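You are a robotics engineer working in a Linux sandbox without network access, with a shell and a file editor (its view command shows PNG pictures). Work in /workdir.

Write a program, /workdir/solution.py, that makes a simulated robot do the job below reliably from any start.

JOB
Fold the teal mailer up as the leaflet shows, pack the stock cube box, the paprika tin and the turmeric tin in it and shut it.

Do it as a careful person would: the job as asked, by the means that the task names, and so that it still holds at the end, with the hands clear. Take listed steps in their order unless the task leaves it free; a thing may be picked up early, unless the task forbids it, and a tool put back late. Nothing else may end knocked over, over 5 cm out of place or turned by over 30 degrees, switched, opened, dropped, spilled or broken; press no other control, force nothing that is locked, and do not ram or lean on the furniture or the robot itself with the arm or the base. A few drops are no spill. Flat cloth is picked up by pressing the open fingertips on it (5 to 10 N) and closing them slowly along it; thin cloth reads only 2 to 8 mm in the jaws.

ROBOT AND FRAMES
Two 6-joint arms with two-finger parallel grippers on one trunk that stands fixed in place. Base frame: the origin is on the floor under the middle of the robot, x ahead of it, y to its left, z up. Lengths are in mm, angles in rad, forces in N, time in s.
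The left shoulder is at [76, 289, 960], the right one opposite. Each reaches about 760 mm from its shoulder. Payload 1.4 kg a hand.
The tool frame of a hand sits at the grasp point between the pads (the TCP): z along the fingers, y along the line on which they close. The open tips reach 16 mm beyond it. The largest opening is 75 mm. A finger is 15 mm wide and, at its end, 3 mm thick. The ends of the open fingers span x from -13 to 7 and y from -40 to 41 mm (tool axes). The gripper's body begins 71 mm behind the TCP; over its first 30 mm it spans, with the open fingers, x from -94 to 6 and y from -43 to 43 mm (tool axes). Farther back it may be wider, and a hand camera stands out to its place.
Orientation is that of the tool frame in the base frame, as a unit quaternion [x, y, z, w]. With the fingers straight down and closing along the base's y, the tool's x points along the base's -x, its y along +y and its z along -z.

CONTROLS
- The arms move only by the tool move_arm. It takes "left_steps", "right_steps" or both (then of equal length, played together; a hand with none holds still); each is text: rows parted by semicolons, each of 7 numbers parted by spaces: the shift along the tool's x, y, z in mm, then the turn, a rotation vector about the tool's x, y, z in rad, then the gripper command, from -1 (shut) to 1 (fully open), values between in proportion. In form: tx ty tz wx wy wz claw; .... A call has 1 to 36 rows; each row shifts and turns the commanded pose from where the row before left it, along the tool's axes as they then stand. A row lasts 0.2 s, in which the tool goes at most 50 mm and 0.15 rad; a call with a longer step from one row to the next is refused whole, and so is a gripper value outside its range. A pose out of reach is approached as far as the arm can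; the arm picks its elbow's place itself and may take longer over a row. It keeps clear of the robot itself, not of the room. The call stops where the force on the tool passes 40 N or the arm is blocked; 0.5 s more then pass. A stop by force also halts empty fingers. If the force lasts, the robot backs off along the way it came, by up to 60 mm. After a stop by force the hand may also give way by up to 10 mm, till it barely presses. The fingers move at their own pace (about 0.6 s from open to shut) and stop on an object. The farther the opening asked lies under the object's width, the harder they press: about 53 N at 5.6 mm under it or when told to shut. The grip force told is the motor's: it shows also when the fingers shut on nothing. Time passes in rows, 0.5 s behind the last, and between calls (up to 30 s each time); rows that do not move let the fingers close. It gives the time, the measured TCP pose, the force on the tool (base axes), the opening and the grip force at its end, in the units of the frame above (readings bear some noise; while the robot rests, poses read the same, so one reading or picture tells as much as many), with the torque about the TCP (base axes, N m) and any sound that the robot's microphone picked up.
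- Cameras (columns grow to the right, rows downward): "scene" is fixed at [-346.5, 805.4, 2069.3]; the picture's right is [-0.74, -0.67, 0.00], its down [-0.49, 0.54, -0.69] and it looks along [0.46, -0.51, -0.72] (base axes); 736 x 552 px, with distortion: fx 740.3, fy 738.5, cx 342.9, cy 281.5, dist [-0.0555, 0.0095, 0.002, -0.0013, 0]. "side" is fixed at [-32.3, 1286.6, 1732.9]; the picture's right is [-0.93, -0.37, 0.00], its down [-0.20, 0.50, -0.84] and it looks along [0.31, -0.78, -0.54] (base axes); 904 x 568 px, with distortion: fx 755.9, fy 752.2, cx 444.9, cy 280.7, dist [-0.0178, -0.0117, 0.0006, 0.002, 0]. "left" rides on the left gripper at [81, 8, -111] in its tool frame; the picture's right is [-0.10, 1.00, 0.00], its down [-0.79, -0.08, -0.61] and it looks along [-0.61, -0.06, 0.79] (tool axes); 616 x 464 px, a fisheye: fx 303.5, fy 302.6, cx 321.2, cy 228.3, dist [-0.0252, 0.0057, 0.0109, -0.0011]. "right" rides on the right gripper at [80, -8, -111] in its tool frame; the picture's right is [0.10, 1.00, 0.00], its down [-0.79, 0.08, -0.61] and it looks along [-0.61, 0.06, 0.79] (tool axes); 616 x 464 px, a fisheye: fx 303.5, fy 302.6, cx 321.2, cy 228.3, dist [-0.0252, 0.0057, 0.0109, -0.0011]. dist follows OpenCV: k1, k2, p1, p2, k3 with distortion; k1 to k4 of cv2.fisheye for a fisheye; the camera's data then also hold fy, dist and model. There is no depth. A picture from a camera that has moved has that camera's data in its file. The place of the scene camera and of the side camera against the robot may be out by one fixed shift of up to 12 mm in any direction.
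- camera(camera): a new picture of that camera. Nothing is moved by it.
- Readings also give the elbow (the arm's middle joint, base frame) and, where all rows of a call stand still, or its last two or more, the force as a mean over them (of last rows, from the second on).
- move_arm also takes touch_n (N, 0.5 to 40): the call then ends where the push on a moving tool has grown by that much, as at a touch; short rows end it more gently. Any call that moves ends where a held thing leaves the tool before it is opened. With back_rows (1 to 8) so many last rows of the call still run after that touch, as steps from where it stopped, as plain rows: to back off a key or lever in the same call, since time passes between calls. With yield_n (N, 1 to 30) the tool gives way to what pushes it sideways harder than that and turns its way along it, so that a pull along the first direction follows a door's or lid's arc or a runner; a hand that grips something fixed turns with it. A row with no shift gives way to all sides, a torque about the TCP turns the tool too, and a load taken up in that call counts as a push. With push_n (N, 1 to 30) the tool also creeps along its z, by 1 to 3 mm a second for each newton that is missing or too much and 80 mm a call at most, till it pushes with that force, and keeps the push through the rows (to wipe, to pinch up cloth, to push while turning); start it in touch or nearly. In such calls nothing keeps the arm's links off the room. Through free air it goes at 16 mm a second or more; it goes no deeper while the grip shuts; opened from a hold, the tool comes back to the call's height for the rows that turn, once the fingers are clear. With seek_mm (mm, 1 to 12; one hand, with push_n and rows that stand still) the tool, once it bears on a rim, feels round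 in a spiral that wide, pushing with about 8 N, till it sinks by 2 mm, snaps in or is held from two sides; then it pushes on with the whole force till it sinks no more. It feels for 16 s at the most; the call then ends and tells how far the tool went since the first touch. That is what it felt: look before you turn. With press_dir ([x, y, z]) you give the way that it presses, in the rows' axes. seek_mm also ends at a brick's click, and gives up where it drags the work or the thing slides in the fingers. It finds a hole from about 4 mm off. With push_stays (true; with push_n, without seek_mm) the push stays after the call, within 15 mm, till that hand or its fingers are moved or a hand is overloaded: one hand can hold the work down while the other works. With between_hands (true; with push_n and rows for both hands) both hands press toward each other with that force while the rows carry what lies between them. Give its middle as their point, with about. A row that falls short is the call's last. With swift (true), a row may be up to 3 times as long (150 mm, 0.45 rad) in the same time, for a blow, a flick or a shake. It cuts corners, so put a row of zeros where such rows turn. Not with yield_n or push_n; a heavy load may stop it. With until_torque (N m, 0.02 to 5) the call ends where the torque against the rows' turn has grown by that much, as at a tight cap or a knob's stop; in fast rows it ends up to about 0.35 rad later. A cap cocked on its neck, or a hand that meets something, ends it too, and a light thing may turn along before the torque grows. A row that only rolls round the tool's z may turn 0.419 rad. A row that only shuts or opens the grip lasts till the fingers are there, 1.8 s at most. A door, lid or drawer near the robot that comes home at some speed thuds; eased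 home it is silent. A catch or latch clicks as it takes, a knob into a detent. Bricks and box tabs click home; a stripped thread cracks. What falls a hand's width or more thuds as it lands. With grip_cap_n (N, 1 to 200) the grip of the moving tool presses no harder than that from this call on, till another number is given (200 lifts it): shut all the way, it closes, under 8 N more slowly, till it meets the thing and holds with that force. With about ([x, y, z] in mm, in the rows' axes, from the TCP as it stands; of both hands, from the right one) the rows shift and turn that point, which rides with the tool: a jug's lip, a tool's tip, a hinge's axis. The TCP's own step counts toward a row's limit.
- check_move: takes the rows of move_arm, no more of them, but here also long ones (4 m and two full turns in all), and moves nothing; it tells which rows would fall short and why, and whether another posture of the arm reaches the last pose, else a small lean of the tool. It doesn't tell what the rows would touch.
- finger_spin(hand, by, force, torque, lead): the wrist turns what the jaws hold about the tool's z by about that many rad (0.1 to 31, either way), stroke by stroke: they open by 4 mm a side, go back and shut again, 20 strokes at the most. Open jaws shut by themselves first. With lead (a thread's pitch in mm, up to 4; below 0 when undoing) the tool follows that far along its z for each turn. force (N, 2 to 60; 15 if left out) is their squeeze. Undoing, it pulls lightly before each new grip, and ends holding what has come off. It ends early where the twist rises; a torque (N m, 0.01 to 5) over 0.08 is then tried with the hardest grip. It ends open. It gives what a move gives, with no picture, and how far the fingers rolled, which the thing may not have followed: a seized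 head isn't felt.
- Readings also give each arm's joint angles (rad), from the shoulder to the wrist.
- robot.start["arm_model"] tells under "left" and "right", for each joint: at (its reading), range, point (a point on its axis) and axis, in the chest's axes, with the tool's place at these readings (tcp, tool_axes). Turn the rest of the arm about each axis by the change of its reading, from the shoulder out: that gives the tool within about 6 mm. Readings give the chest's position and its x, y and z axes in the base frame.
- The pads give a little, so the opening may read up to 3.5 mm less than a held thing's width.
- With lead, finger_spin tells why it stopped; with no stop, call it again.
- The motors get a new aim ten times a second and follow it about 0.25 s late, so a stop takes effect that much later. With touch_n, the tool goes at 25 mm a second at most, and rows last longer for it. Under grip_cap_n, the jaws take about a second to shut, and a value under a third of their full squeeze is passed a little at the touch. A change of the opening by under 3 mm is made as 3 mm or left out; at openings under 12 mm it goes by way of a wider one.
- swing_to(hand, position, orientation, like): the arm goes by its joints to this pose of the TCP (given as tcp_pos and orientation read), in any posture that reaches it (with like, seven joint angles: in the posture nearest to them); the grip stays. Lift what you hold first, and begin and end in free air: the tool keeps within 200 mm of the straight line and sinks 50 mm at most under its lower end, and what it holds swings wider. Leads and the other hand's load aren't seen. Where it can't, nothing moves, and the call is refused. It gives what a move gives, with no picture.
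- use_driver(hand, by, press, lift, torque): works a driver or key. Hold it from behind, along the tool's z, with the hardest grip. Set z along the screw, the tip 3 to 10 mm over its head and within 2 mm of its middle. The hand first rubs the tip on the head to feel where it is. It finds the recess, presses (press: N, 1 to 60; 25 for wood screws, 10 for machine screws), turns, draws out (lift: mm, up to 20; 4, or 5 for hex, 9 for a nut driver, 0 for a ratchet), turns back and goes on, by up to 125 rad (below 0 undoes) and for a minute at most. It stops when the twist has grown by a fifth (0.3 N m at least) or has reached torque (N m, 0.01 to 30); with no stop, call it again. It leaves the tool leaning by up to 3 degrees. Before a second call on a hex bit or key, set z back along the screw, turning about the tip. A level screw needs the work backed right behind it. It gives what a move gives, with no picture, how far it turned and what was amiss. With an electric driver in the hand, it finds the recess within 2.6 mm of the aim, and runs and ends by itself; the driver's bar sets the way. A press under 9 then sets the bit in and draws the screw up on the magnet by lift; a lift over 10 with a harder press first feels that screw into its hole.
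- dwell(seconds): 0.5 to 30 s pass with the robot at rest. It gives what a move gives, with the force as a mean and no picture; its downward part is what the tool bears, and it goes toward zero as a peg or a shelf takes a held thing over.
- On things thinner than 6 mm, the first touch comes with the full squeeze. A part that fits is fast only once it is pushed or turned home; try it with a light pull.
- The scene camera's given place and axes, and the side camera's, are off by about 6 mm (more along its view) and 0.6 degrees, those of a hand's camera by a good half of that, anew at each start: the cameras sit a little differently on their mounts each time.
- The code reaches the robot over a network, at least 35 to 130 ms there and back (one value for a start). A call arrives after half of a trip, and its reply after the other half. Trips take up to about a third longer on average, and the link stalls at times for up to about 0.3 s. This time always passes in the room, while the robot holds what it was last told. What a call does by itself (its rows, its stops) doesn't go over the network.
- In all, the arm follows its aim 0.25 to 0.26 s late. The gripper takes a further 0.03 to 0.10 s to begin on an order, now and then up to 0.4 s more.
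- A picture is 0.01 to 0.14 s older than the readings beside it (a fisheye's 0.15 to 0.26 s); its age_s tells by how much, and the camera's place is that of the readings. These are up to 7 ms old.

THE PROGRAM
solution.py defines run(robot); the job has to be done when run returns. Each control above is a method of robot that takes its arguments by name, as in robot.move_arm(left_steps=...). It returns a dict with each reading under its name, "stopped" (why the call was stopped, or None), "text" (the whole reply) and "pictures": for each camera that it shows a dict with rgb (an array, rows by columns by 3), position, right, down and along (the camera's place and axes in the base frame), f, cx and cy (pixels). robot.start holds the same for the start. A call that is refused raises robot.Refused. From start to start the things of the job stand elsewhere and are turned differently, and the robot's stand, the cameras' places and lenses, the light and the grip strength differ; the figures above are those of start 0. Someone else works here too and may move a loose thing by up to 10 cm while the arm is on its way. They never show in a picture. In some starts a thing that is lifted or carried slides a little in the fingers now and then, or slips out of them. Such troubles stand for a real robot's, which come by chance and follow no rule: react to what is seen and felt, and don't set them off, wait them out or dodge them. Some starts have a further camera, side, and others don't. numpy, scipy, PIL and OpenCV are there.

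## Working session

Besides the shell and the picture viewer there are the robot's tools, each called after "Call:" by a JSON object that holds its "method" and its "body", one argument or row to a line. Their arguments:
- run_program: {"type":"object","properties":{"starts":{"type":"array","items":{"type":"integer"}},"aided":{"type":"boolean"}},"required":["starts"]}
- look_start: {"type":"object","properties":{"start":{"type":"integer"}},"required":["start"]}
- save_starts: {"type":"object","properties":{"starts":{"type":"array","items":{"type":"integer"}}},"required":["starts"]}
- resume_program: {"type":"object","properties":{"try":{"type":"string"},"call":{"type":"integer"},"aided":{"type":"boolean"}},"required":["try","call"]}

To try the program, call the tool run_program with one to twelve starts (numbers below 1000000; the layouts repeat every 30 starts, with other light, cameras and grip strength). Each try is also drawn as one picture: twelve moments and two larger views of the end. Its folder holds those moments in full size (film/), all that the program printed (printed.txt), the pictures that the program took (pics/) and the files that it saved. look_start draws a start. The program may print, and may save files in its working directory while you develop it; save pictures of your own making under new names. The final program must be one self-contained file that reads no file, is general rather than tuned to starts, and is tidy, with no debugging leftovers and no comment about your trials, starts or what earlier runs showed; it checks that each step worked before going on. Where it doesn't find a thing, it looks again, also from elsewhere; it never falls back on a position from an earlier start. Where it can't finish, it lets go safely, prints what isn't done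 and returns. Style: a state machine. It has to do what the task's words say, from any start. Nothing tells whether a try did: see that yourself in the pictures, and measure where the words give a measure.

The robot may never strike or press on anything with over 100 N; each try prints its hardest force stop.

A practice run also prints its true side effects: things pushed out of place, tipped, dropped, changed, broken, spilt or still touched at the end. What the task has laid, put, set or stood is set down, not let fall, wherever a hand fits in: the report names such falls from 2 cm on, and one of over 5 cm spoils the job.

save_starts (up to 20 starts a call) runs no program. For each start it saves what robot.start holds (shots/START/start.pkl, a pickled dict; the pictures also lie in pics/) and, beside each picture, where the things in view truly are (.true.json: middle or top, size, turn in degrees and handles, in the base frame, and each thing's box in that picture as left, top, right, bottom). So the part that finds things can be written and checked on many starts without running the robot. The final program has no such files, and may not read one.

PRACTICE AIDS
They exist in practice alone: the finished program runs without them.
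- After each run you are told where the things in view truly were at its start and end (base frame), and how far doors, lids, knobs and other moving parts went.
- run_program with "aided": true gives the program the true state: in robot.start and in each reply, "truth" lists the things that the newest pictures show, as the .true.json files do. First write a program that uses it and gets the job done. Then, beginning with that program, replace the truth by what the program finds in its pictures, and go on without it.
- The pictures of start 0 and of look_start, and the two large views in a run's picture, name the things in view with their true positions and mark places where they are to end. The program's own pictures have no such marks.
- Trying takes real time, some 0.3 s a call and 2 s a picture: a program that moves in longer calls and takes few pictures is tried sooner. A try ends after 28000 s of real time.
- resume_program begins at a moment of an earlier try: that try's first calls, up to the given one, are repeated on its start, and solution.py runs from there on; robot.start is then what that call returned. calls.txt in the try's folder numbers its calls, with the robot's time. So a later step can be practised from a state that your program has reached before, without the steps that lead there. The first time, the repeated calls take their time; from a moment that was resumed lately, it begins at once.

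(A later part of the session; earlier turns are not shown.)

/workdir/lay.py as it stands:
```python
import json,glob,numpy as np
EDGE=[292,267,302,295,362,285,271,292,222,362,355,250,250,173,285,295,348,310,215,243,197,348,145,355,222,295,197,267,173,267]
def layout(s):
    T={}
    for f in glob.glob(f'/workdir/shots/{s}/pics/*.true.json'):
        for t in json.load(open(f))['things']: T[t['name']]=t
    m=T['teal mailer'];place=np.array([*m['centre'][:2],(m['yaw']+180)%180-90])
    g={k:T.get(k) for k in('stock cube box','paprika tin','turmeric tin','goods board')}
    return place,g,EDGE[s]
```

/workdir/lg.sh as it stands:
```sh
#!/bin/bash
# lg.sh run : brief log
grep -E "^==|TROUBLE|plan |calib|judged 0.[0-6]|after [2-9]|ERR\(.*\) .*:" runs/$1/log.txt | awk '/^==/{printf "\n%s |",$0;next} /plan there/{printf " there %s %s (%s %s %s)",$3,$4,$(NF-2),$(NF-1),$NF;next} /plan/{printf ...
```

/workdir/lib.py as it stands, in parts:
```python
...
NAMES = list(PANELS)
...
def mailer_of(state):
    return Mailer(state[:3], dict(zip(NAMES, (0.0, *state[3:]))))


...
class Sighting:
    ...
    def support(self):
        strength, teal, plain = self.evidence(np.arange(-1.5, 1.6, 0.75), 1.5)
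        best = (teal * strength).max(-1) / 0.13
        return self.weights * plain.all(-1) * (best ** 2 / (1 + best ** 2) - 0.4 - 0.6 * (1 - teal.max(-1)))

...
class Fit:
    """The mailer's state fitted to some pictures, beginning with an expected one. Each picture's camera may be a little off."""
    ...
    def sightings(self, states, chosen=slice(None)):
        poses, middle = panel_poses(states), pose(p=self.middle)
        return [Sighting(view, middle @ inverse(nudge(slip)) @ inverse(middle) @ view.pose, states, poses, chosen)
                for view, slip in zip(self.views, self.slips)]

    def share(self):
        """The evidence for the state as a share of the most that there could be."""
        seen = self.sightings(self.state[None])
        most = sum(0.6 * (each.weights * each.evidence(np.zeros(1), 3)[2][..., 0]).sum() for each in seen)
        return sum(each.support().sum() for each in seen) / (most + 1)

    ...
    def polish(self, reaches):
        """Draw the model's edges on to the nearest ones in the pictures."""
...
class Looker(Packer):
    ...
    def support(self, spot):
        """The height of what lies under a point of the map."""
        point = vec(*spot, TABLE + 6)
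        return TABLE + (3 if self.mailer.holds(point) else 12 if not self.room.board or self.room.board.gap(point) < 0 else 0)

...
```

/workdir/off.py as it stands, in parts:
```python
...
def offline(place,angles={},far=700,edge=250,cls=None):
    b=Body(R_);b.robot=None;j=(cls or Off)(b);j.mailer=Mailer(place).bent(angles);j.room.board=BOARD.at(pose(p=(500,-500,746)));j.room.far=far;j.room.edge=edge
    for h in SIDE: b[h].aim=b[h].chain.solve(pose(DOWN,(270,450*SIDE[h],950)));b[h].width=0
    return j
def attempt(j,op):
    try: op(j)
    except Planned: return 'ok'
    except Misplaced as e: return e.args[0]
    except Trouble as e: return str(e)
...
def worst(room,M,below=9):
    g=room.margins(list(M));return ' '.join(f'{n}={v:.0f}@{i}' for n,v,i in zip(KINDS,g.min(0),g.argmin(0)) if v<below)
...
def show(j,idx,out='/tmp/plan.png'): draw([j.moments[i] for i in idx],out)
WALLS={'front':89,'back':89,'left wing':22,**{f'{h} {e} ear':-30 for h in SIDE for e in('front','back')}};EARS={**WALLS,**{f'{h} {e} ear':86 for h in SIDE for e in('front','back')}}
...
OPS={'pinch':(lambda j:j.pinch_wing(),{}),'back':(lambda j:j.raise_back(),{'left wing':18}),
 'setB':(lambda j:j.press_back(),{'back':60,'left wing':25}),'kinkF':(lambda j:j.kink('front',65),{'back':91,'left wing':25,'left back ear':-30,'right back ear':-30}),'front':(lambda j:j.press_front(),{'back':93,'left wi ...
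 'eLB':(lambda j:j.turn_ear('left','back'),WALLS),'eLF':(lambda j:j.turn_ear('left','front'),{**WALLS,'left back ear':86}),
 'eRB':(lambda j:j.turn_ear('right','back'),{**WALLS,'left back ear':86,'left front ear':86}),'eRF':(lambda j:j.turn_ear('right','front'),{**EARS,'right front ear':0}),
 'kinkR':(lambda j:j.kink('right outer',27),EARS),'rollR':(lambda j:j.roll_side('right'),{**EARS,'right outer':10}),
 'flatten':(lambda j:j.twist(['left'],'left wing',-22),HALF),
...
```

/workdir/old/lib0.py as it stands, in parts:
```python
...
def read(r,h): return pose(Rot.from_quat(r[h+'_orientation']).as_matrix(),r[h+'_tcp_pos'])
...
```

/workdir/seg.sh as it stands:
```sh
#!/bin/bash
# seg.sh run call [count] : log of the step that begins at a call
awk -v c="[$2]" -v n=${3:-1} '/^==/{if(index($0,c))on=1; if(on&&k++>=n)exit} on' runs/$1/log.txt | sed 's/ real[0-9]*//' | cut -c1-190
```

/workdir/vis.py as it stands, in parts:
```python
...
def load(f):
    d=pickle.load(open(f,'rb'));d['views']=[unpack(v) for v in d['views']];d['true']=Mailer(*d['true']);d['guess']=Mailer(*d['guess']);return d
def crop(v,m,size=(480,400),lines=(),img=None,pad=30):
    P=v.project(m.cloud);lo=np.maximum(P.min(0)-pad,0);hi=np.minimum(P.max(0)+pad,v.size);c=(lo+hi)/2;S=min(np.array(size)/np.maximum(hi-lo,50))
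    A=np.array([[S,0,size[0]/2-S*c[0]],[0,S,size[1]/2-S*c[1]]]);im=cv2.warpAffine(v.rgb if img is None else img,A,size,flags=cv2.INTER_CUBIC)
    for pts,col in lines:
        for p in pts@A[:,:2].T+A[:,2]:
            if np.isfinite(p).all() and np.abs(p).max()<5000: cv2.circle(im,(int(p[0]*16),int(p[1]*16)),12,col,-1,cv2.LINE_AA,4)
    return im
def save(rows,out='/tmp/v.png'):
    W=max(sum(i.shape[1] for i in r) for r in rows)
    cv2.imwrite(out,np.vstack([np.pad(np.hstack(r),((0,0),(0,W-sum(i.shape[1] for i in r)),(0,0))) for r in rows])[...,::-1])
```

View /tmp/v.png

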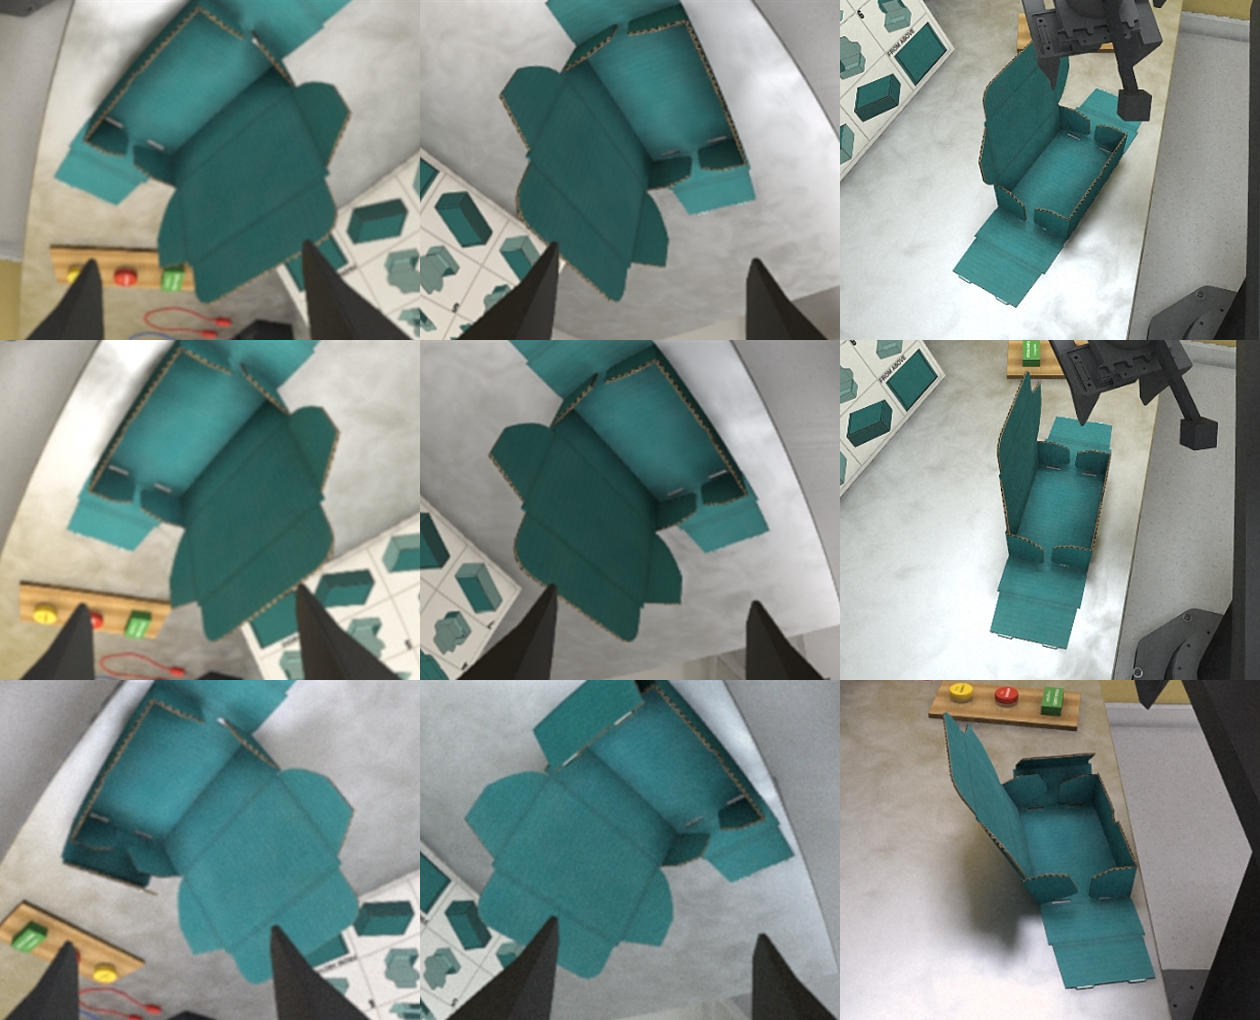

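```bash
cd /workdir && for s in 63 68 70; do echo "--- $s"; ./lg.sh 098_start$s | sed 's/ ERR([^)]*)//; s/ iR:[0-9]\/-\?0//; s/ [to][LR]:-\?[0-9]\/-\?0//g' | cut -c1-190 | tail -n +2; done
```

```text
--- 63
lift left wing [63] t99 | 14.9 m-1.2 there 0.2 m6.7 (420 83 -0) 0.0 m15.7
lift left wing [83] t131 | 0.5 m6.0 1.9 m1.3
raise back wall [100] t160 | 0.5 m6.1
set back wall [139] t225 | 0.9 m6.6
crease front wall [171] t292 | 0.5 m7.0 iL:6/-0
set front wall [191] t342 | 2.8 m6.6 iL:5/0
turn left back ear in [224] t404 | 7.0 m-2.2 there 7.1 m-1.2 (433 140 -8) iL:6/0
turn left front ear in [251] t490 | 4.1 m-0.0 iL:4/-0
turn right back ear in [280] t581 | 1.0 m7.3
turn right front ear in [308] t642 | 3.2 m-2.1
crease right side [336] t704 | 2566.7 m-31.2 there 0.1 m9.3 (412 79 -0) 0.3 m10.8
crease right side [350] t735 | 0.8 m10.9
roll right side in [370] t785 | 3.7 m4.3 eRB:84/90
flatten left wing [410] t850 | 4.4 m3.5 eRB:84/90
crease left side [436] t911 | 0.4 m10.4 eRB:84/90
roll left side in [456] t960 | 2.1 m7.0 eLB:84/90 eRB:84/90
fold flap [497] t1030 | 0.0 m10.4 eLB:84/90 eRB:84/90
fold right wing [531] t1098 | 2371.1 m-59.1 there 4.4 m5.0 (407 -3 -2) 0.0 m19.8 eLB:84/90 eRB:84/90
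fold right wing [546] t1143 | 3.0 m3.2   judged 0.69 after 1 M(413,1,-3) wR=103 eLB:84/90 eRB:84/90 iR:101/97
fold left wing [576] t1212 | 6.0 m3.9 eLB:84/90 eRB:84/90 iR:101/97
pack turmeric tin [605] t1283 | 3.6 m2.4 eLB:84/90 eRB:84/90 iR:101/97
pack paprika tin [628] t1327 | 7.0 m-0.5 there 3.9 m1.0 (433 117 4) eLB:84/90 eRB:84/90 iR:101/97
pack stock cube box [649] t1372 | 3.3 m1.7 eLB:84/90 eRB:84/90 iR:101/97
tuck flap in [672] t1415 | 1.7 m7.1   judged 0.67 after 1 M(408,-4,-3) lid=72 flap=101 flap:92/101 eLB:84/90 eRB:84/90 oL:96/90 iR:101/97 wL:91/102
press lid shut [699] t1466 | 0.0 m17.8 eLB:84/90 eRB:84/90 oL:97/90 iR:101/97 wL:74/102 wR:74/95
None [719] t1507 |

--- 68
lift left wing [57] t92 | 0.4 m6.4 0.0 m14.4
raise back wall [75] t127 | 0.4 m6.5
set back wall [108] t186 | 12.9 m1.9 there 1.6 m5.1 (459 150 19) 0.7 m10.7
set back wall [128] t220 | 76.1 m3.6 there 1.7 m4.2 (450 186 13) 11.1 m11.6
set back wall [148] t249 | 1.0 m4.1 eRB:-31/-1
crease front wall [180] t315 | 2.0 m2.7
set front wall [200] t367 | 47.6 m-1.2 there 2.1 m8.8 (420 180 -19) 0.1 m8.5
set front wall [215] t415 | 1.4 m8.2
turn left back ear in [248] t517 | 26.4 m-3.8 there 10.9 m0.7 (425 180 3) 0.3 m8.9
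turn left back ear in [263] t608 | 11.8 m2.0 there 6.0 m4.7 (369 178 -3) 0.1 m19.9
turn left back ear in [278] t661 | 9.6 m1.6
turn left front ear in [307] t724 | 5.0 m2.8
turn right back ear in [335] t780 | 3.1 m2.7
turn right front ear in [362] t838 | 7.3 m-1.1 there 4.7 m0.1 (435 218 13)
crease right side [391] t911 | 5.4 m2.4
roll right side in [413] t973 | 15.2 m-1.6 there 4.6 m6.0 (458 153 18) 0.6 m11.6
roll right side in [429] t1019 | 5.5 m4.6 eRF:85/90 eRB:83/90
flatten left wing [472] t1091 | 2.7 m6.1 eRF:85/90 eRB:83/90
crease left side [496] t1138 | 1371365.0 m-316.8 there 4.9 m-3.3 (394 60 9) 0.1 m9.1 eRF:85/90 eRB:83/90
crease left side [512] t1182 | 1.0 m6.7 eRF:85/90 eRB:83/90
roll left side in [532] t1233 | 5.1 m4.7 eRF:85/90 eRB:83/90
fold flap [574] t1304 | 3.9 m0.0   TROUBLE the left hand cannot reach [485 150 899] eRF:85/90 eRB:83/90
fold flap [602] t1363 | 74.2 m9.9 there 0.1 m10.4 (420 60 0) 22.6 m17.4 eRF:85/90 eRB:83/90
fold flap [617] t1400 | 0.0 m10.4   TROUBLE the mailer has moved eRF:85/90 eRB:83/90
fold flap [632] t1435 | 0.0 m10.4 eRF:85/90 eRB:83/90
fold right wing [663] t1499 | 14.1 m0.6 there 1.9 m5.8 (393 58 5) 0.0 m19.7 eRF:85/90 eRB:83/90
fold right wing [678] t1542 | 1.6 m7.4   TROUBLE no clear way for the left hand B=90 eRF:85/90 eRB:83/90
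fold left wing [709] t1620 | 18.3 m0.1 there 8.7 m2.8 (414 61 2) 0.0 m19.9 eRF:85/90 eRB:83/90
fold left wing [725] t1662 | 17.4 m-2.8 there 11.3 m1.8 (417 68 1) 0.0 m19.9 eRF:85/90 eRB:83/90
fold left wing [741] t1711 | 17.5 m-0.4 eRF:85/90 eRB:83/90
pack turmeric tin [771] t1778 | 3.0 m2.3 eRF:85/90 eRB:83/90
pack paprika tin [796] t1822 | 3.9 m2.8 eRF:85/90 eRB:83/90
pack stock cube box [821] t1866 | 3.5 m3.6 eRF:85/90 eRB:83/90
tuck flap in [851] t1914 | 3.1 m6.3   judged 0.72 after 3 M(395,86,-1) lid=30 flap=74 eRF:85/90 eRB:83/90
pack stock cube box [883] t1967 | 247.2 m-20.9 there 170.6 m-19.4 (423 69 -13) 961.5 m-23.9 303.7 m-14.4 50.0 m1.8   judged 0.65 after 1 M(404,89,-2) lid=37 flap=77 eRF:85/90 eRB:83/90   TRO
fold left wing [948] t2113 | 195.7 m-12.7 there 155.0 m-11.0 (436 118 7) 471.7 m-19.3 691.6 m-22.9 720.0 m-14.0   TROUBLE the mailer cannot be moved   judged 0.65 after 1 eRF:85/90 eRB:83/90
tuck flap in [954] t2133 | 1.7 m7.1   judged 0.61 after 14 M(401,102,-4) F=89 B=91 lid=42 flap=77 eRF:85/90 eRB:83/90 oL:97/90 wL:87/96
tuck flap in [981] t2179 | 1.7 m6.5   TROUBLE the right hand cannot reach [479 77 754]   TROUBLE right hand out of reach, approached as far as the arm can: row 11 (row 11: joint 4 at its end

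--- 70
lift left wing [57] t88 | 3.1 m4.4 2.8 m0.7
lift left wing [73] t114 | 3.2 m4.4 3.1 m0.2
raise back wall [90] t144 | 3.5 m4.6
set back wall [125] t208 | 7.4 m0.2 there 0.8 m5.6 (449 78 -3) 0.1 m11.2
set back wall [145] t239 | 1.1 m3.1
crease front wall [177] t307 | 0.5 m7.4
set front wall [197] t357 | 5.9 m4.7
turn left back ear in [231] t436 | 7.2 m-1.4 there 5.8 m4.5 (413 93 3)
turn left front ear in [259] t536 | 3.3 m2.3
turn right back ear in [287] t639 | 2.8 m5.8
turn right front ear in [314] t694 | 5.0 m3.6
crease right side [342] t757 | 857.0 m-25.5 there 0.1 m9.0 (420 74 0) 0.3 m12.1
crease right side [356] t788 | 0.2 m8.7
roll right side in [376] t836 | 9.4 m0.2 there 10.0 m2.9 (411 69 -1) eRB:82/90
flatten left wing [416] t925 | 3.3 m2.6 eRB:82/90
crease left side [441] t986 | 0.6 m8.9 eRB:82/90
roll left side in [461] t1037 | 1.6 m7.5 eLB:84/90 eRB:82/90
fold flap [502] t1105 | 0.2 m7.3 eLB:84/90 eRB:82/90
fold right wing [532] t1171 | 9.0 m3.6 there 8.3 m2.6 (418 -11 -9) eLB:84/90 eRB:82/90
fold left wing [562] t1244 | 2.3 m4.7 eLB:84/90 eRB:82/90
pack paprika tin [591] t1309 | 3.0 m2.5   TROUBLE the paprika tin has moved eLB:84/90 eRB:82/90
pack paprika tin [600] t1328 | 3.9 m1.2 eLB:84/90 eRB:82/90
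pack stock cube box [629] t1375 | 2.0 m1.6 eLB:84/90 eRB:82/90
pack turmeric tin [660] t1432 | 4.3 m2.2 eLB:84/90 eRB:82/90
tuck flap in [690] t1480 | 3.8 m6.0   judged 0.59 after 14 M(425,44,7) tL=81 lid=38 flap=72 F:103/89 eLB:84/90 eRB:82/90 oL:94/90
tuck flap in [717] t1530 | 1.0 m7.9   judged 0.56 after 14 M(429,33,9) lid=44 flap=73 eLB:84/90 eRB:82/90 oL:96/90
tuck flap in [746] t1593 | 0.9 m8.2   judged 0.59 after 14 M(435,20,13) lid=44 flap=72 eLB:84/90 eRB:82/90 oL:98/90
tuck flap in [775] t1654 | 0.6 m8.4   judged 0.62 after 14 M(445,8,18) B=91 lid=45 flap=72 eLB:84/90 eRB:82/90 oL:99/90 wL:89/97 wR:89/94
tuck flap in [804] t1717 |
```

```bash
cd /workdir && ./seg.sh 098_start70 690 2 | cut -c1-150; ./seg.sh 098_start68 851 | cut -c1-150;  ./seg.sh 098_start63 672 | cut -c1-150
```

```text
== tuck the flap in [690] t1480
  plan 3.8 m6.0 60 -25 -14 10 43
  confirmed 0.57 [-0.6 0.7 -0.2]
  1.0 lag[0 1 6] P[0 0 0] H15 s0 w48/49 lid=5 flap=66
  2.0 lag[1 -2 -2] P[-1 0 0] H14 s1 w45/43 flap=72
  3.0 lag[6 -6 -5] P[-2 0 -1] H15 s1 w39/39 lid=12 flap=90
  4.0 lag[-1 -6 -8] P[-1 -1 -3] H15 s0 w34/34 lid=22 flap=106
  4.9 lag[-4 -6 -7] P[0 -2 -5] H15 s0 w34/35 lid=34 wL=97 flap=118
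  5.7 lag[-7 -4 -5] P[2 -2 -6] H15 s0 w37/39 M(432,74,3) lid=45 flap=121
  6.6 lag[-10 -3 -4] P[3 -2 -6] H15 s1 w41/43 lid=52 flap=126
  7.4 lag[-11 -2 -5] P[3 -2 -6] H14 s1 w46/46 M(432,73,3) lid=57
  8.1 lag[-9 -2 -2] P[2 -2 -6] H14 s1 w46/47 lid=65 flap=125
  9.0 lag[-7 -2 -1] P[1 -2 -5] H16 s1 w49/51 lid=72 flap=122
  held
  judged 0.59 after 14 M(425,44,7) tL=81 lid=38 flap=72
  SEEN (431.7,40.5,5.9) F=103 B=92 lid=37 flap=75 eLF=86 eRF=86 eLB=84 eRB=82 oL=94 oR=89 tL=79 tR=79 iL=101 iR=101 wL=97 wR=93 ERR(1,1,0) F:103/89 eL
== tuck the flap in [717] t1530
  plan 1.0 m7.9 47 -18 -12 13 45
  confirmed 0.28 [0.1 -0.8 0 ]
  1.0 lag[1 -1 4] P[0 0 0] H13 s0 w54/55 lid=42
  2.0 lag[4 3 8] P[0 0 -1] H15 s0 w50/50 lid=52 flap=77
  3.0 lag[10 -1 9] P[-1 0 -1] H14 s1 w47/48 M(428,44,6) lid=61 flap=80
  4.0 lag[4 -2 -3] P[6 0 -1] H16 s5 w45/45 M(431,45,6) F=91 B=90 iL=98 iR=97 lid=65 flap=96
  5.0 lag[5 -3 -9] P[7 0 -2] H16 s5 w46/47 lid=67
  5.6 lag[4 -2 -8] P[7 -1 -3] H15 s6 w50/49 M(432,44,6) lid=69 flap=93
  6.0 lag[3 -2 -10] P[7 -1 -4] H16 s5 w50/51 lid=70 flap=92
  6.0 lag[3 -2 -10] P[7 -1 -5] H14 s5 w50/51 lid=71
  6.0 lag[4 -2 -10] P[7 -1 -6] H16 s6 w50/51
  6.0 lag[4 -1 -9] P[7 -1 -7] H14 s6 w50/51 B=89 lid=72 flap=91
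  6.0 lag[4 -1 -8] P[7 -1 -8] H15 s5 w50/51 flap=90
  6.0 lag[4 -2 -9] P[7 -1 -8] H16 s6 w50/51
  held
  judged 0.56 after 14 M(429,33,9) lid=44 flap=73
  SEEN (435.1,29.2,8.1) F=90 B=92 lid=43 flap=74 eLF=86 eRF=86 eLB=84 eRB=82 oL=96 oR=90 tL=79 tR=79 iL=101 iR=101 wL=97 wR=94 ERR(1,1,0) eLB:84/90 eR
== tuck the flap in [851] t1914
  plan 3.1 m6.3 47 -19 6 9 -48
  confirmed 0.64 [1.8 1.2 0.1]
  1.0 lag[0 0 -0] P[0 0 0] H16 s0 w49/47 M(407,60,0)
  2.0 lag[2 1 -3] P[-1 0 -1] H15 s0 w42/42 flap=69
  3.0 lag[4 5 -6] P[-2 0 -2] H14 s1 w39/39 B=91 lid=10 flap=93
  4.0 lag[-2 5 -10] P[-1 1 -3] H14 s0 w34/34 lid=20 flap=107
  4.8 lag[-7 4 -9] P[0 1 -5] H16 s0 w34/35 lid=28 flap=120
  5.5 lag[-6 5 -2] P[2 2 -7] H13 s3 w37/38 M(407,61,0) lid=40 flap=126
  6.5 lag[-10 3 -3] P[3 2 -7] H16 s4 w40/42 M(408,61,0) lid=47 flap=132
  7.4 lag[-12 3 -5] P[3 2 -6] H15 s5 w46/46 lid=51 wR=94 flap=131
  8.1 lag[-12 2 -5] P[2 2 -6] H15 s5 w46/47 lid=54 flap=133
  8.5 lag[-11 1 -3] P[0 2 -6] H15 s5 w47/49 lid=59
  9.0 lag[-10 1 -3] P[-1 2 -6] H14 s4 w49/51 M(408,62,0) lid=64 flap=131
  9.0 lag[-9 2 -3] P[-1 2 -6] H15 s4 w49/51
  9.0 lag[-9 3 -3] P[-1 2 -6] H16 s5 w49/51
  9.0 lag[-8 2 -3] P[-2 2 -6] H15 s4 w49/51 M(408,61,0)
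  9.0 lag[-8 3 -2] P[-2 2 -6] H14 s4 w49/51
  held
  judged 0.72 after 3 M(395,86,-1) lid=30 flap=74
  SEEN (393.0,92.5,0.2) F=89 B=91 lid=30 flap=75 eLF=86 eRF=85 eLB=87 eRB=83 oL=92 oR=90 tL=79 tR=79 iL=101 iR=101 wL=95 wR=94 ERR(-1,1,-0) eRF:85/90 
== tuck the flap in [672] t1415
  plan 1.7 m7.1 51 -22 9 13 -44
  confirmed 0.66 [-0.4 1.8 0 ]
  1.0 lag[0 1 -0] P[0 0 0] H16 s1 w48/48 M(412,-8,-1)
  2.0 lag[5 3 -4] P[-1 0 -1] H14 s0 w42/42 lid=5 flap=69
  3.0 lag[3 4 -6] P[-2 1 -2] H14 s0 w39/39 B=91 lid=10 flap=93
  4.0 lag[1 6 -7] P[-1 1 -3] H15 s1 w33/34 lid=21 flap=110
  5.0 lag[-4 4 -8] P[1 2 -5] H16 s1 w35/35 M(413,-8,-1) lid=34 flap=116
  5.8 lag[-4 5 -9] P[3 2 -6] H16 s2 w38/39 M(413,-8,742,-1) lid=42
  6.5 lag[-4 3 -8] P[4 2 -7] H15 s2 w42/42 M(413,-8,744,-1,t2) B=90 lid=53
  7.2 lag[-1 -2 5] P[5 2 -7] H14 s3 w46/45 M(415,-4,745,-3,t3) lid=71 flap=115
  8.2 lag[-3 -2 0] P[4 2 -6] H15 s3 w46/48 M(416,-4,748,-3,t6) lid=76
  9.0 lag[-5 -4 1] P[4 1 -5] H15 s3 w52/51 M(415,-4,744,-3,t3) flap=116
  held M(416,-4,744,-3,t3)
  judged 0.67 after 1 M(408,-4,-3) lid=72 flap=101
  SEEN (407.6,-7.8,-3.7) F=88 B=92 lid=71 flap=92 eLF=89 eRF=89 eLB=84 eRB=84 oL=96 oR=90 tL=79 tR=79 iL=101 iR=101 wL=91 wR=96 ERR(1,-1,-0) flap:92/1
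```

```bash
cd /workdir && for s in 63 65 66 68 70 72; do echo -n "$s: "; awk '/^==/{st=$0; sub(/ the /," ",st); sub(/ t[0-9]* real.*/,"",st); sub(/== /,"",st)} /SEEN/{f="";b=""; for(i=1;i<=NF;i++){if($i~/^F=/)f=$i; if($i~/^B=/)b=$i}; if(st~/turn|set/) printf "%s %s %s | ", st,f,b}' runs/098_start$s/log.txt | sed 's/turn //g; s/ ear in//g; s/ wall//g; s/left /L/g; s/right /R/g'; echo; done; ./seg.sh 098_start65 233 | cut -c1-130; ./seg.sh 098_start65 316 | cut -c1-130
```

```text
63: set back [139] F=-2 B=94 | set front [191] F=95 B=91 | Lback [224] F=95 B=87 | Lfront [251] F=83 B=86 | Rback [280] F=83 B=87 | Rfront [308] F=87 B=87 | 
65: set back [133] F=-2 B=94 | set front [185] F=95 B=91 | Lback [218] F=95 B=91 | Lback [233] F=95 B=82 | Lback [260] F=95 B=83 | Lfront [287] F=87 B=82 | Rback [316] F=87 B=57 | Rback [349] F=87 B=59 | Rfront [372] F=88 B=59 | 
66: set back [106] F=-1 B=93 | set front [158] F=37 B=90 | set front [182] F=37 B=84 | set back [195] F=38 B=83 | set back [209] F=34 B=92 | set front [239] F=34 B=91 | set front [254] F=95 B=91 | Lback [287] F=95 B=87 | Lfront [314] F=82 B=86 | Rback [343] F=82 B=84 | Rfront [370] F=86 B=85 | Rback [521] F=91 B=85 | 
68: set back [108] F=-1 B=52 | set back [128] F=-1 B=52 | set back [148] F=-1 B=93 | set front [200] F=30 B=92 | set front [215] F=95 B=92 | Lback [248] F=95 B=91 | Lback [263] F=95 B=92 | Lback [278] F=95 B=86 | Lfront [307] F=89 B=86 | Rback [335] F=89 B=86 | Rfront [362] F=89 B=86 | 
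70: set back [125]  B=57 | set back [145]  B=95 | set front [197] F=94 B=92 | Lback [231] F=94 B=86 | Lfront [259] F=90 B=85 | Rback [287] F=90 B=87 | Rfront [314] F=89 B=87 | 
72: set back [149] F=-3 B=95 | set front [201] F=95 B=92 | Lback [234] F=95 B=79 | Lback [266] F=95 B=85 | Lfront [292] F=89 B=84 | Rback [320] F=89 B=64 | Rfront [351] F=88 B=64 | Rback [380] F=88 B=66 | Lfront [498] F=88 B=75 | 
== turn the left back ear in [233] t438
  plan 6.0 m-1.5 50 -15 21 45 -49 23 -2 42 109 -4 -9
  confirmed 0.69 [0.5 0.8 0 ]
  1.0 lag[-6 -7 -8] P[-1 0 -0] H16 s1 B=82 eLB=-43
  2.0 lag[12 3 5] P[-3 0 -1] H14 s2 eLB=-32
  3.0 lag[5 4 2] P[-1 0 -0] H14 s1
  4.0 lag[5 -4 0] P[-1 0 0] H15 s1
  5.0 lag[1 2 -1] P[0 -1 0] H15 s1
  6.0 lag[2 0 -1] P[0 -1 -0] H16 s1
  7.0 lag[0 -1 -1] P[1 -1 -0] H15 s1
  8.0 lag[-1 0 -4] P[1 -1 -0] H14 s1
  9.0 lag[0 0 -1] P[1 -1 -1] H14 s2
  10.0 lag[-1 -2 -2] P[1 0 -1] H15 s1
  held
  judged 0.83 after 1
  SEEN (417.2,74.0,2.6) F=95 B=82 lid=1 flap=3 eLF=-42 eRF=-41 eLB=-32 eRB=-32 oL=-2 oR=-2 tL=4 tR=-2 iL=-1 iR=8 wL=24 wR=1 ERR(-6
== turn the right back ear in [316] t680
  plan 0.7 m3.1 49 5 18 48 -41 24 1 35 -86 -6 20
  confirmed 0.73 [2.3 0 0.1]
  1.0 lag[-17 8 -16] P[-1 0 0] H16 s0 eRB=-42
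  1.6 lag[-19 7 -15] P[-4 1 -2] H13 s1 B=80 eRB=-35
  2.2 lag[-22 6 -14] P[-6 3 -4] H15 s0 B=79 eRB=-29
  2.4 lag[-21 8 -13] P[-7 2 -4] H15 s1 B=77 eRB=-23
  2.6 lag[-20 8 -14] P[-7 2 -4] H15 s1 M(410,80,1) B=76 eRB=-19
  2.8 lag[-20 8 -14] P[-7 2 -4] H14 s1 eRB=-14
  3.0 lag[-17 7 -15] P[-6 4 -4] H15 s1 B=80 eRB=-10
  3.2 lag[-7 9 -16] P[-7 4 -4] H15 s1 B=85
  4.1 lag[31 -23 -5] P[-5 5 -5] H17 s1 B=86 eRB=73
  5.1 lag[12 -1 20] P[0 1 -5] H17 s1 B=83 eRB=46
  6.1 lag[1 7 10] P[2 1 -1] H16 s1 B=65 eRB=53
  7.0 lag[0 1 -0] P[2 2 0] H14 s1 M(410,80,2) B=54 eRB=76
  8.0 lag[-2 0 -2] P[3 1 0] H16 s0 B=52 eRB=90
  9.0 lag[0 2 -1] P[2 1 0] H15 s1 B=48 eRB=99
  10.0 lag[-2 3 2] P[2 0 -0] H15 s1 M(411,80,2) B=42 eRB=100
  10.0 lag[-2 2 1] P[2 1 0] H15 s1 B=41 eRB=101
  held B=40
  judged 0.78 after 1 eRB=56
  SEEN (420.8,74.7,1.4) F=87 B=57 lid=-2 flap=1 eLF=91 eRF=-42 eLB=82 eRB=58 oL=-1 oR=-3 tL=5 tR=-3 iL=-4 iR=9 wL=22 ERR(-1,-0,0) 
```

```bash
cd /workdir && ./seg.sh 098_start65 440 | cut -c1-130; ./seg.sh 098_start72 456 | cut -c1-130;  ./seg.sh 098_start72 579 | cut -c1-130
```

```text
== roll the right side in [440] t932
  plan 0.3 m9.4 48 -8 -28 0 2 41 -78 -3 24
  confirmed 0.79 [2.1 0.7 0.1] B=61
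  1.0 lag[2 -3 1] P[0 0 1] H15 s0 oR=12
  2.0 lag[2 -5 -2] P[0 1 1] H16 s0 oR=24 tR=6 iR=5
  3.0 lag[3 -5 -0] P[1 1 2] H15 s0 oR=36 tR=7 iR=6
  4.0 lag[1 0 -2] P[1 1 1] H16 s1 oR=50
  5.0 lag[-1 0 -1] P[1 1 1] H14 s1 oR=64 tR=6
  6.0 lag[-1 0 -0] P[1 2 -0] H15 s1 eRF=88 eRB=83 oR=78
  7.0 lag[0 -2 -0] P[0 2 -1] H15 s1 eRF=90 eRB=91 oR=90 tR=9 iR=7
  8.0 lag[0 -2 -0] P[0 2 -1] H15 s1 w37/38 eRB=92 tR=11 iR=10
  9.0 lag[0 -4 -3] P[0 2 -1] H16 s1 w46/47 eRB=94 tR=26 iR=14
  10.0 lag[-1 -7 -4] P[0 2 -2] H14 s1 w49/48 eRB=97 tR=43
  11.0 lag[-2 -7 -5] P[0 1 -3] H14 s1 w43/43 eRB=98 tR=48 iR=24
  12.0 lag[-2 -4 -3] P[0 0 -5] H16 s1 w40/38 eRF=91 eRB=97 tR=40 iR=52
  13.0 lag[-3 -1 -7] P[0 -2 -6] H15 s2 w34/34 eRF=92 eRB=94 tR=25 iR=79
  13.6 lag[-2 -1 -10] P[-1 -2 -6] H15 s2 w34/33 B=62 eRF=99 oR=91 tR=23 iR=86
  13.9 lag[-2 -1 -11] P[-1 -2 -8] H14 s2 w31/32 eRF=96 eRB=93 tR=20 iR=93
  14.1 lag[-2 0 -12] P[-1 -2 -8] H16 s3 w31/32 eRF=95 eRB=92 tR=19 iR=94
  14.3 lag[-3 -1 -14] P[-1 -2 -9] H15 s2 w31/31 iR=95
  14.5 lag[-4 -1 -16] P[-1 -2 -11] H13 s2 w31/31 eRF=96
  14.7 lag[-4 -1 -18] P[-2 -2 -12] H15 s2 w31/31 eRF=100 eRB=93 tR=18
  14.9 lag[-4 -2 -20] P[-2 -1 -12] H16 s2 w31/30 B=63 eRF=104 iR=96
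  15.1 lag[-4 -1 -20] P[-2 -2 -12] H16 s2 w31/30 M(393,73,9) eRF=106
  15.3 lag[-4 0 -21] P[-2 -2 -12] H14 s2 w30/29 eRF=108 tR=14 iR=99
  15.5 lag[-4 -1 -22] P[-1 -1 -12] H16 s2 w30/29 iR=100
  15.7 lag[-3 -1 -21] P[-1 -1 -12] H15 s1 w30/28
  15.9 lag[-3 -2 -23] P[-1 -1 -12] H15 s1 w30/28
  held
  judged 0.60 after 14 eRF=87 oR=52 tR=23 iR=58
  SEEN (404.2,67.2,8.1) F=88 B=64 lid=-2 eLF=91 eRF=95 eLB=82 eRB=80 oL=-1 oR=-4 tL=4 tR=-6 iL=-2 iR=-7 wL=21 ERR(1,-1,-0) eRF:95/
== roll the right side in [456] t943
  plan 5.0 m0.2 42 -31 -27 -5 1 44 -87 -4 27
  confirmed 0.74 [0.7 -0.3 0.2]
  1.0 lag[-2 6 -0] P[0 0 1] H16 s0 oR=9
  2.0 lag[-2 1 -4] P[0 2 2] H15 s0 oR=24 tR=6 iR=6
  3.0 lag[-3 -7 -6] P[0 3 1] H15 s0 oR=38 tR=9 iR=8
  4.0 lag[0 0 1] P[-1 2 -0] H14 s0 oR=50 tR=8 iR=7
  5.0 lag[1 0 1] P[-1 2 -0] H16 s0 eRF=87 oR=64
  6.0 lag[3 -2 1] P[0 2 -1] H16 s0 eRF=88 eRB=86 oR=79 tR=7 iR=6
  7.0 lag[0 2 3] P[0 1 -1] H16 s0 eRF=90 eRB=91 oR=90 tR=9 iR=7
  8.0 lag[0 -3 -2] P[0 2 -1] H14 s0 w37/38 tR=13 iR=12
  9.0 lag[0 -6 -4] P[0 2 -2] H14 s0 w46/47 eRB=93 tR=28 iR=14
  10.0 lag[0 -10 -5] P[0 1 -2] H16 s0 w50/48 eRB=95 tR=43
  11.0 lag[-1 -5 -8] P[0 0 -4] H14 s2 w42/43 eRB=98 tR=53 iR=13
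  11.7 lag[-2 -7 -10] P[0 0 -5] H17 s1 w40/40 eRF=91 eRB=99 tR=58 iR=14
  12.0 lag[-1 -3 -12] P[0 -1 -6] H15 s3 w40/38 B=74 eRB=100 tR=61 iR=13
  12.2 lag[-2 -6 -11] P[0 -1 -8] H14 s1 w37/37 tR=62 iR=15
  12.4 lag[-1 -1 -13] P[-1 -2 -9] H15 s4 w37/36 iR=16
  12.6 lag[-3 -6 -12] P[-1 -2 -10] H14 s1 w37/36 tR=61 iR=20
  12.8 lag[-3 -4 -13] P[-1 -3 -11] H16 s2 w37/35 eRF=90 iR=22
  13.0 lag[-2 -3 -14] P[-1 -3 -12] H15 s4 w34/34 tR=60 iR=27
  13.2 lag[-4 -4 -14] P[-1 -3 -12] H15 s2 w34/34 iR=29
  13.4 lag[-2 -3 -15] P[-1 -2 -12] H15 s4 w34/33 iR=32
  13.6 lag[-4 -4 -15] P[-1 -2 -12] H16 s1 w33/33 tR=59 iR=34
  13.8 lag[-3 -4 -16] P[-1 -2 -12] H16 s2 w33/32 eRB=99 iR=35
  14.0 lag[-2 -5 -17] P[-1 -3 -12] H16 s2 w33/32 tR=58 iR=38
  14.2 lag[-2 -3 -17] P[-1 -2 -12] H14 s2 w31/31 B=75 eRB=98 tR=56 iR=43
  14.4 lag[-3 -5 -19] P[-1 -2 -12] H15 s1 w31/31 iR=45
  held
  judged 0.77 after 1 M(435,36,11) eLF=71 eRF=86 eLB=80 eRB=85 iR=19
  SEEN (429.0,33.5,10.5) F=88 B=75 lid=-2 flap=2 eLF=71 eRF=89 eLB=79 eRB=86 oL=-1 oR=26 tL=1 tR=40 iL=1 iR=10 wL=28 ERR(-2,1,-1) 
== roll the right side in [579] t1161
  plan 1.4 m5.9 48 -8 -19 0 -2 44 -78 -9 31
  confirmed 0.72 [0.5 0.4 0.4]
  1.0 lag[-13 14 -10] P[0 0 1] H17 s0 M(411,59,11) B=74 oR=26 tR=76
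  2.0 lag[10 -12 14] P[-2 3 1] H14 s2 oR=40 tR=41
  2.7 lag[9 -9 14] P[0 2 3] H17 s1 M(412,59,11) oR=49
  3.7 lag[4 -7 8] P[1 2 4] H13 s0 M(415,59,13) oR=68 tR=40
  4.7 lag[2 -5 9] P[1 2 5] H15 s1 eRF=87 oR=77
  5.7 lag[1 2 10] P[1 3 5] H16 s1 M(416,59,742,13) eRF=88 eRB=86 oR=80 tR=38
  6.7 lag[-2 8 15] P[1 1 2] H16 s1 w64/60 M(416,59,742,14) eRF=86 eRB=85 oR=66 tR=54 iR=28
  7.5 lag[-1 0 15] P[1 7 -0] H14 s2 w62/51 M(416,59,14) oR=70 tR=45 iR=40
  8.5 lag[-1 -2 9] P[1 6 -0] H15 s2 w62/46 oR=75 tR=44 iR=44
  9.5 lag[0 -3 4] P[0 4 -0] H14 s1 w61/42 eRF=87 eRB=86 oR=79 tR=41 iR=49
  10.5 lag[1 -9 2] P[0 6 -4] H16 s2 w61/35 eRF=88 eRB=87 oR=83 tR=40 iR=52
  11.1 lag[0 3 6] P[0 2 -2] H14 s2 w58/30 eRF=86 eRB=84 oR=71 tR=24 iR=86
  12.1 lag[-1 2 -1] P[0 4 -3] H15 s2 w58/27 eRB=83 tR=22 iR=87
  13.1 lag[0 -1 -5] P[0 4 -4] H15 s2 w58/19 oR=70
  14.1 lag[-2 -4 -7] P[0 3 -4] H15 s2 w58/9 eRB=82 oR=69 iR=88
  15.0 lag[-2 -2 -6] P[0 2 -2] H16 s2 oR=68
  squeezed w57.4 M(417,59,14) eRB=84 oR=70 tR=21 iR=89
  squeezed w57.4 B=75 eRB=87 oR=71
  squeezed w57.4 eRB=90 oR=72 tR=20 iR=90
  rocked 7 w57.4 gap 31 B=76 eRF=87 eRB=102 oR=79 tR=19
  rocked 13 w57.4 gap 10 B=78 eRF=88 eRB=114 oR=84 tR=18
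  rocked 0 w57.0 gap 55 B=76 eRF=86 eRB=86 oR=71 iR=93
  rocked 7 w57.0 gap 31 B=78 eRF=87 eRB=100 oR=78
  rocked 13 w57.0 gap 10 B=80 eRF=88 eRB=111 oR=84 tR=17
  held
  judged 0.77 after 1 M(353,73,42) B=78 eRF=86 eRB=84 tR=28 iR=54
  SEEN (347.6,70.5,41.9) F=82 B=78 lid=-1 flap=2 eLF=71 eRF=90 eLB=79 eRB=88 oR=29 tL=-1 tR=75 iL=6 iR=8 wL=27 ERR(-3,1,0) eRF:90/
```

```bash
cd /workdir && ./seg.sh 098_start72 234 | cut -c1-130; ./seg.sh 098_start72 320 | cut -c1-130; for s in 63 66 68 70; do awk -v s=$s '/^==/{on=($0~/turn/); if(on)n=$4" "$5} on&&/ 1\.0 lag/{print s,n,$0}' runs/098_start$s/log.txt | cut -c1-110; done
```

```text
== turn the left back ear in [234] t411
  plan 10.5 m-1.7 39 -14 2 63 -26 20 -2 36 86 -6 -19
  plan there 8.8 m1.4 56 -3 14 51 -46 23 -5 37 85 -10 -18 417 87 2
  confirmed 0.82 [-0.7 1 0 ]
  1.0 lag[-14 -8 -16] P[-1 0 -0] H16 s2 B=82 eLB=-42
  1.7 lag[-19 -5 -16] P[-3 -1 -2] H15 s3 B=81 eLB=-37
  2.0 lag[-17 -8 -18] P[-6 -1 -4] H14 s4 B=80 eLB=-29
  2.5 lag[-24 -6 -18] P[-6 -3 -5] H15 s4 eLB=-28
  2.7 lag[-21 -8 -19] P[-7 -3 -5] H15 s4 eLB=-21
  2.9 lag[-20 -9 -19] P[-7 -3 -5] H15 s4 eLB=-16
  3.1 lag[-23 -8 -20] P[-6 -4 -5] H14 s4
  3.3 lag[-21 -10 -21] P[-6 -4 -5] H16 s4 eLB=-9
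  3.5 lag[-18 -11 -21] P[-6 -3 -5] H14 s4 B=83 eLB=-5
  3.7 lag[-10 -11 -22] P[-6 -3 -5] H15 s4 B=92 eLB=2
  4.2 lag[-1 -7 -21] P[-4 -5 -5] H15 s2 B=96 eLB=22
  5.1 lag[-11 -13 -22] P[-2 -6 -6] H16 s1 eLB=23
  5.3 lag[-12 -17 -22] P[-3 -5 -6] H16 s2
  5.5 lag[-15 -17 -22] P[-3 -6 -6] H13 s2 M(421,95,-12)
  5.7 lag[-13 -22 -22] P[-4 -6 -5] H16 s4
  5.9 lag[-18 -20 -22] P[-4 -6 -5] H15 s2 B=95 eLB=24
  held
  judged 0.83 after 1 eLB=-3
  SEEN (415.7,91.3,-12.5) F=95 B=79 flap=1 eLF=-39 eRF=-38 eLB=-3 eRB=-34 oL=-2 oR=-2 tL=2 tR=-2 iL=3 iR=6 wL=29 wR=2 ERR(-3,1,-1)
== turn the right back ear in [320] t657
  plan 4.8 m4.9 47 11 6 55 -40 25 -2 39 -89 -7 23
  confirmed 0.75 [0.5 -0.3 0.1]
  1.0 lag[-19 5 -10] P[-1 0 0] H17 s2 B=83 eRB=-48
  1.4 lag[-23 1 -10] P[-4 0 -1] H13 s1 eRB=-46
  1.6 lag[-21 5 -8] P[-7 0 -2] H14 s2 B=81 eRB=-39
  1.9 lag[-18 7 -10] P[-8 1 -3] H15 s3 M(422,95,-13) eRB=-29
  2.5 lag[-15 6 -12] P[-7 3 -3] H15 s1 B=86 eRB=-20
  2.9 lag[27 2 -12] P[-7 3 -3] H15 s2 B=87 eRB=32
  3.9 lag[23 2 19] P[-2 4 -4] H16 s1 B=83 eRB=35
  4.9 lag[6 9 13] P[2 3 -1] H16 s1 B=63 eRB=34
  5.9 lag[-2 3 2] P[4 3 0] H14 s2 M(424,95,-12) B=48 eRB=58
  6.9 lag[-7 3 -1] P[4 2 1] H15 s2 B=46 eRB=74
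  7.9 lag[-8 3 -0] P[3 2 1] H16 s1 eRB=92
  8.9 lag[-4 3 1] P[2 2 0] H14 s2 eRB=105
  9.9 lag[0 1 1] P[2 2 0] H15 s2 eRB=119
  10.0 lag[0 1 1] P[2 2 1] H16 s2 eRB=122
  held
  judged 0.80 after 1 eRB=71
  SEEN (418.2,91.7,-12.3) F=89 B=64 lid=-3 eLF=88 eRF=-38 eLB=86 eRB=75 oL=-2 oR=-3 tL=1 tR=-2 iL=2 iR=8 wL=27 ERR(-2,0,-1) iR:8/-
63 left back   1.0 lag[2 -1 1] P[-1 0 -0] H15 s1 B=85 eLB=-11 wL=22
63 left front   1.0 lag[0 -1 2] P[1 1 -0] H17 s0 eLF=-28
63 right back   1.0 lag[-1 3 4] P[-1 0 0] H16 s1 eRB=-22
63 right front   1.0 lag[0 5 3] P[1 -1 0] H16 s0 M(436,95,-13) eRF=-28
66 left back   1.0 lag[-1 -2 4] P[-1 0 -0] H15 s2 B=89 eLB=-15
66 left front   1.0 lag[1 0 2] P[1 1 -0] H16 s1 F=97 eLF=-26
66 right back   1.0 lag[4 1 4] P[-1 0 0] H15 s1 eRB=-18
66 right front   1.0 lag[1 5 1] P[1 -1 0] H14 s0 F=86 eRF=-30
66 right back   1.0 lag[4 0 1] P[0 1 0] H16 s0 M(428,52,5)
68 left back   1.0 lag[2 -2 2] P[-1 0 -0] H17 s1 eLB=-19
68 left front   1.0 lag[0 -2 0] P[1 1 -0] H16 s1 eLF=-25
68 right back   1.0 lag[0 4 4] P[-1 0 0] H17 s1 B=86 eRB=-17
68 right front   1.0 lag[-1 5 2] P[1 -1 0] H16 s0 F=88 eRF=-26
70 left back   1.0 lag[-4 1 -7] P[-1 0 -0] H16 s1 B=80 eLB=-14
70 left front   1.0 lag[-2 1 3] P[1 0 -0] H16 s2 B=85 eLF=-28
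70 right back   1.0 lag[3 0 4] P[-1 0 0] H17 s0 eRB=-21
70 right front   1.0 lag[1 4 5] P[1 0 0] H18 s2 M(447,80,-8) eRF=-30
```

```bash
cd /workdir && cat > /tmp/t4.py <<'EOF'
exec(open('/workdir/off.py').read())
j=offline((410,79,1),{**WALLS,'back':83,'left back ear':83,'left front ear':90,'right front ear':-40})
print(attempt(j,OPS['eRB'][0]),worst(j.room,j.moments))
show(j,[0,1,5,10])
EOF
python3 /tmp/t4.py
```

```text
   plan 1.4 m3.9 48 4 19 48 -39 24 1 35 -87 -7 22
ok l:card=8@1 r:card=4@1
```

View /tmp/plan.png

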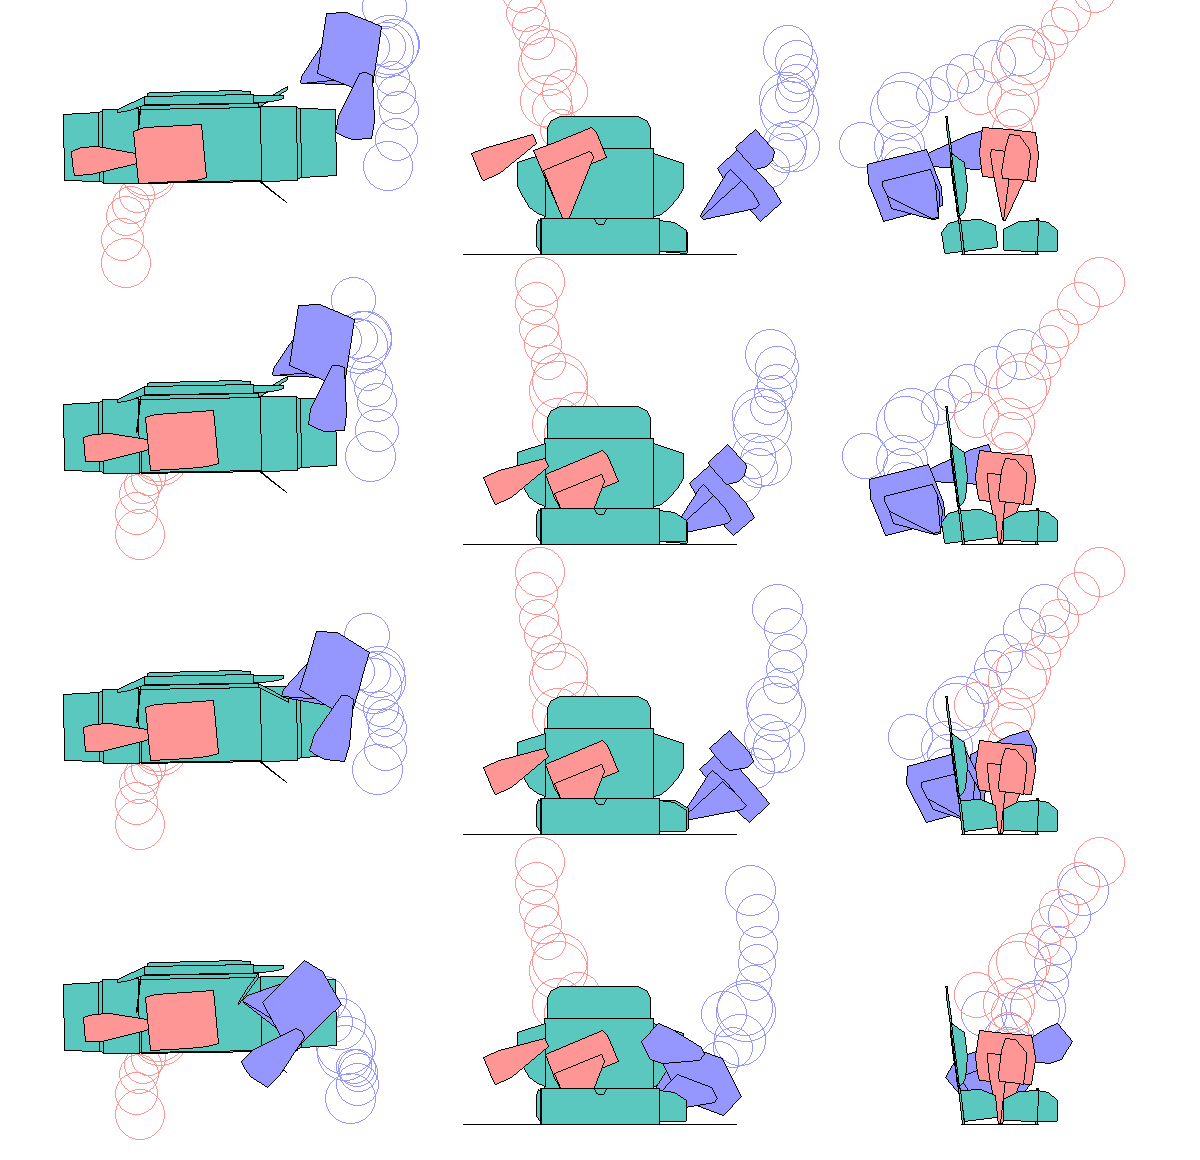

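```bash
cd /workdir && cat > /tmp/v2.py <<'EOF'
exec(open('/workdir/vis.py').read())
def overlay(F,size=(420,340),focus=None):
    r=[]
    for seen in F.sightings(F.state[None]):
        s=seen.support()[0];w=seen.weights[0];P=seen.pixels[0]
        r.append(crop(seen.view,focus or mailer_of(F.state),size,[(P[(w>0.05)&(s>0)],(0,255,0)),(P[(w>0.05)&(s<0)],(255,0,0)),(P[(w>0.05)&(s==0)],(255,255,0))]))
    return r
if __name__=='__main__':
  d=load('/workdir/runs/'+sys.argv[1]);rows=[]
  F=Fit(d['views'],d['true'],NAMES);F.polish((10,6,4,3,3));print(F.share(),F.state-F.expected,F.slips);rows.append(overlay(F,(620,480))[:2])
  rows.append(overlay(F,(620,480))[2:])
  save([r for r in rows if r])
EOF
python3 /tmp/v2.py 098_start66/rec_0413.pkl
```

```text
0.73734976382285 [-0.8 -0.4 -0.1 -0.  -0.  -0.   0.   0.   0.  -0.  -0.  -0.  -0.  -0.   0.  -0.   0.  -0.  -0. ] [[-1.6  0.1 -0.3  0.   0.   0. ]
 [ 1.4 -0.6  0.3  0.   0.  -0. ]
 [ 0.   0.3  0.2 -0.  -0.   0. ]
 [ 0.3  0.6 -0.2 -0.   0.  -0. ]]
```

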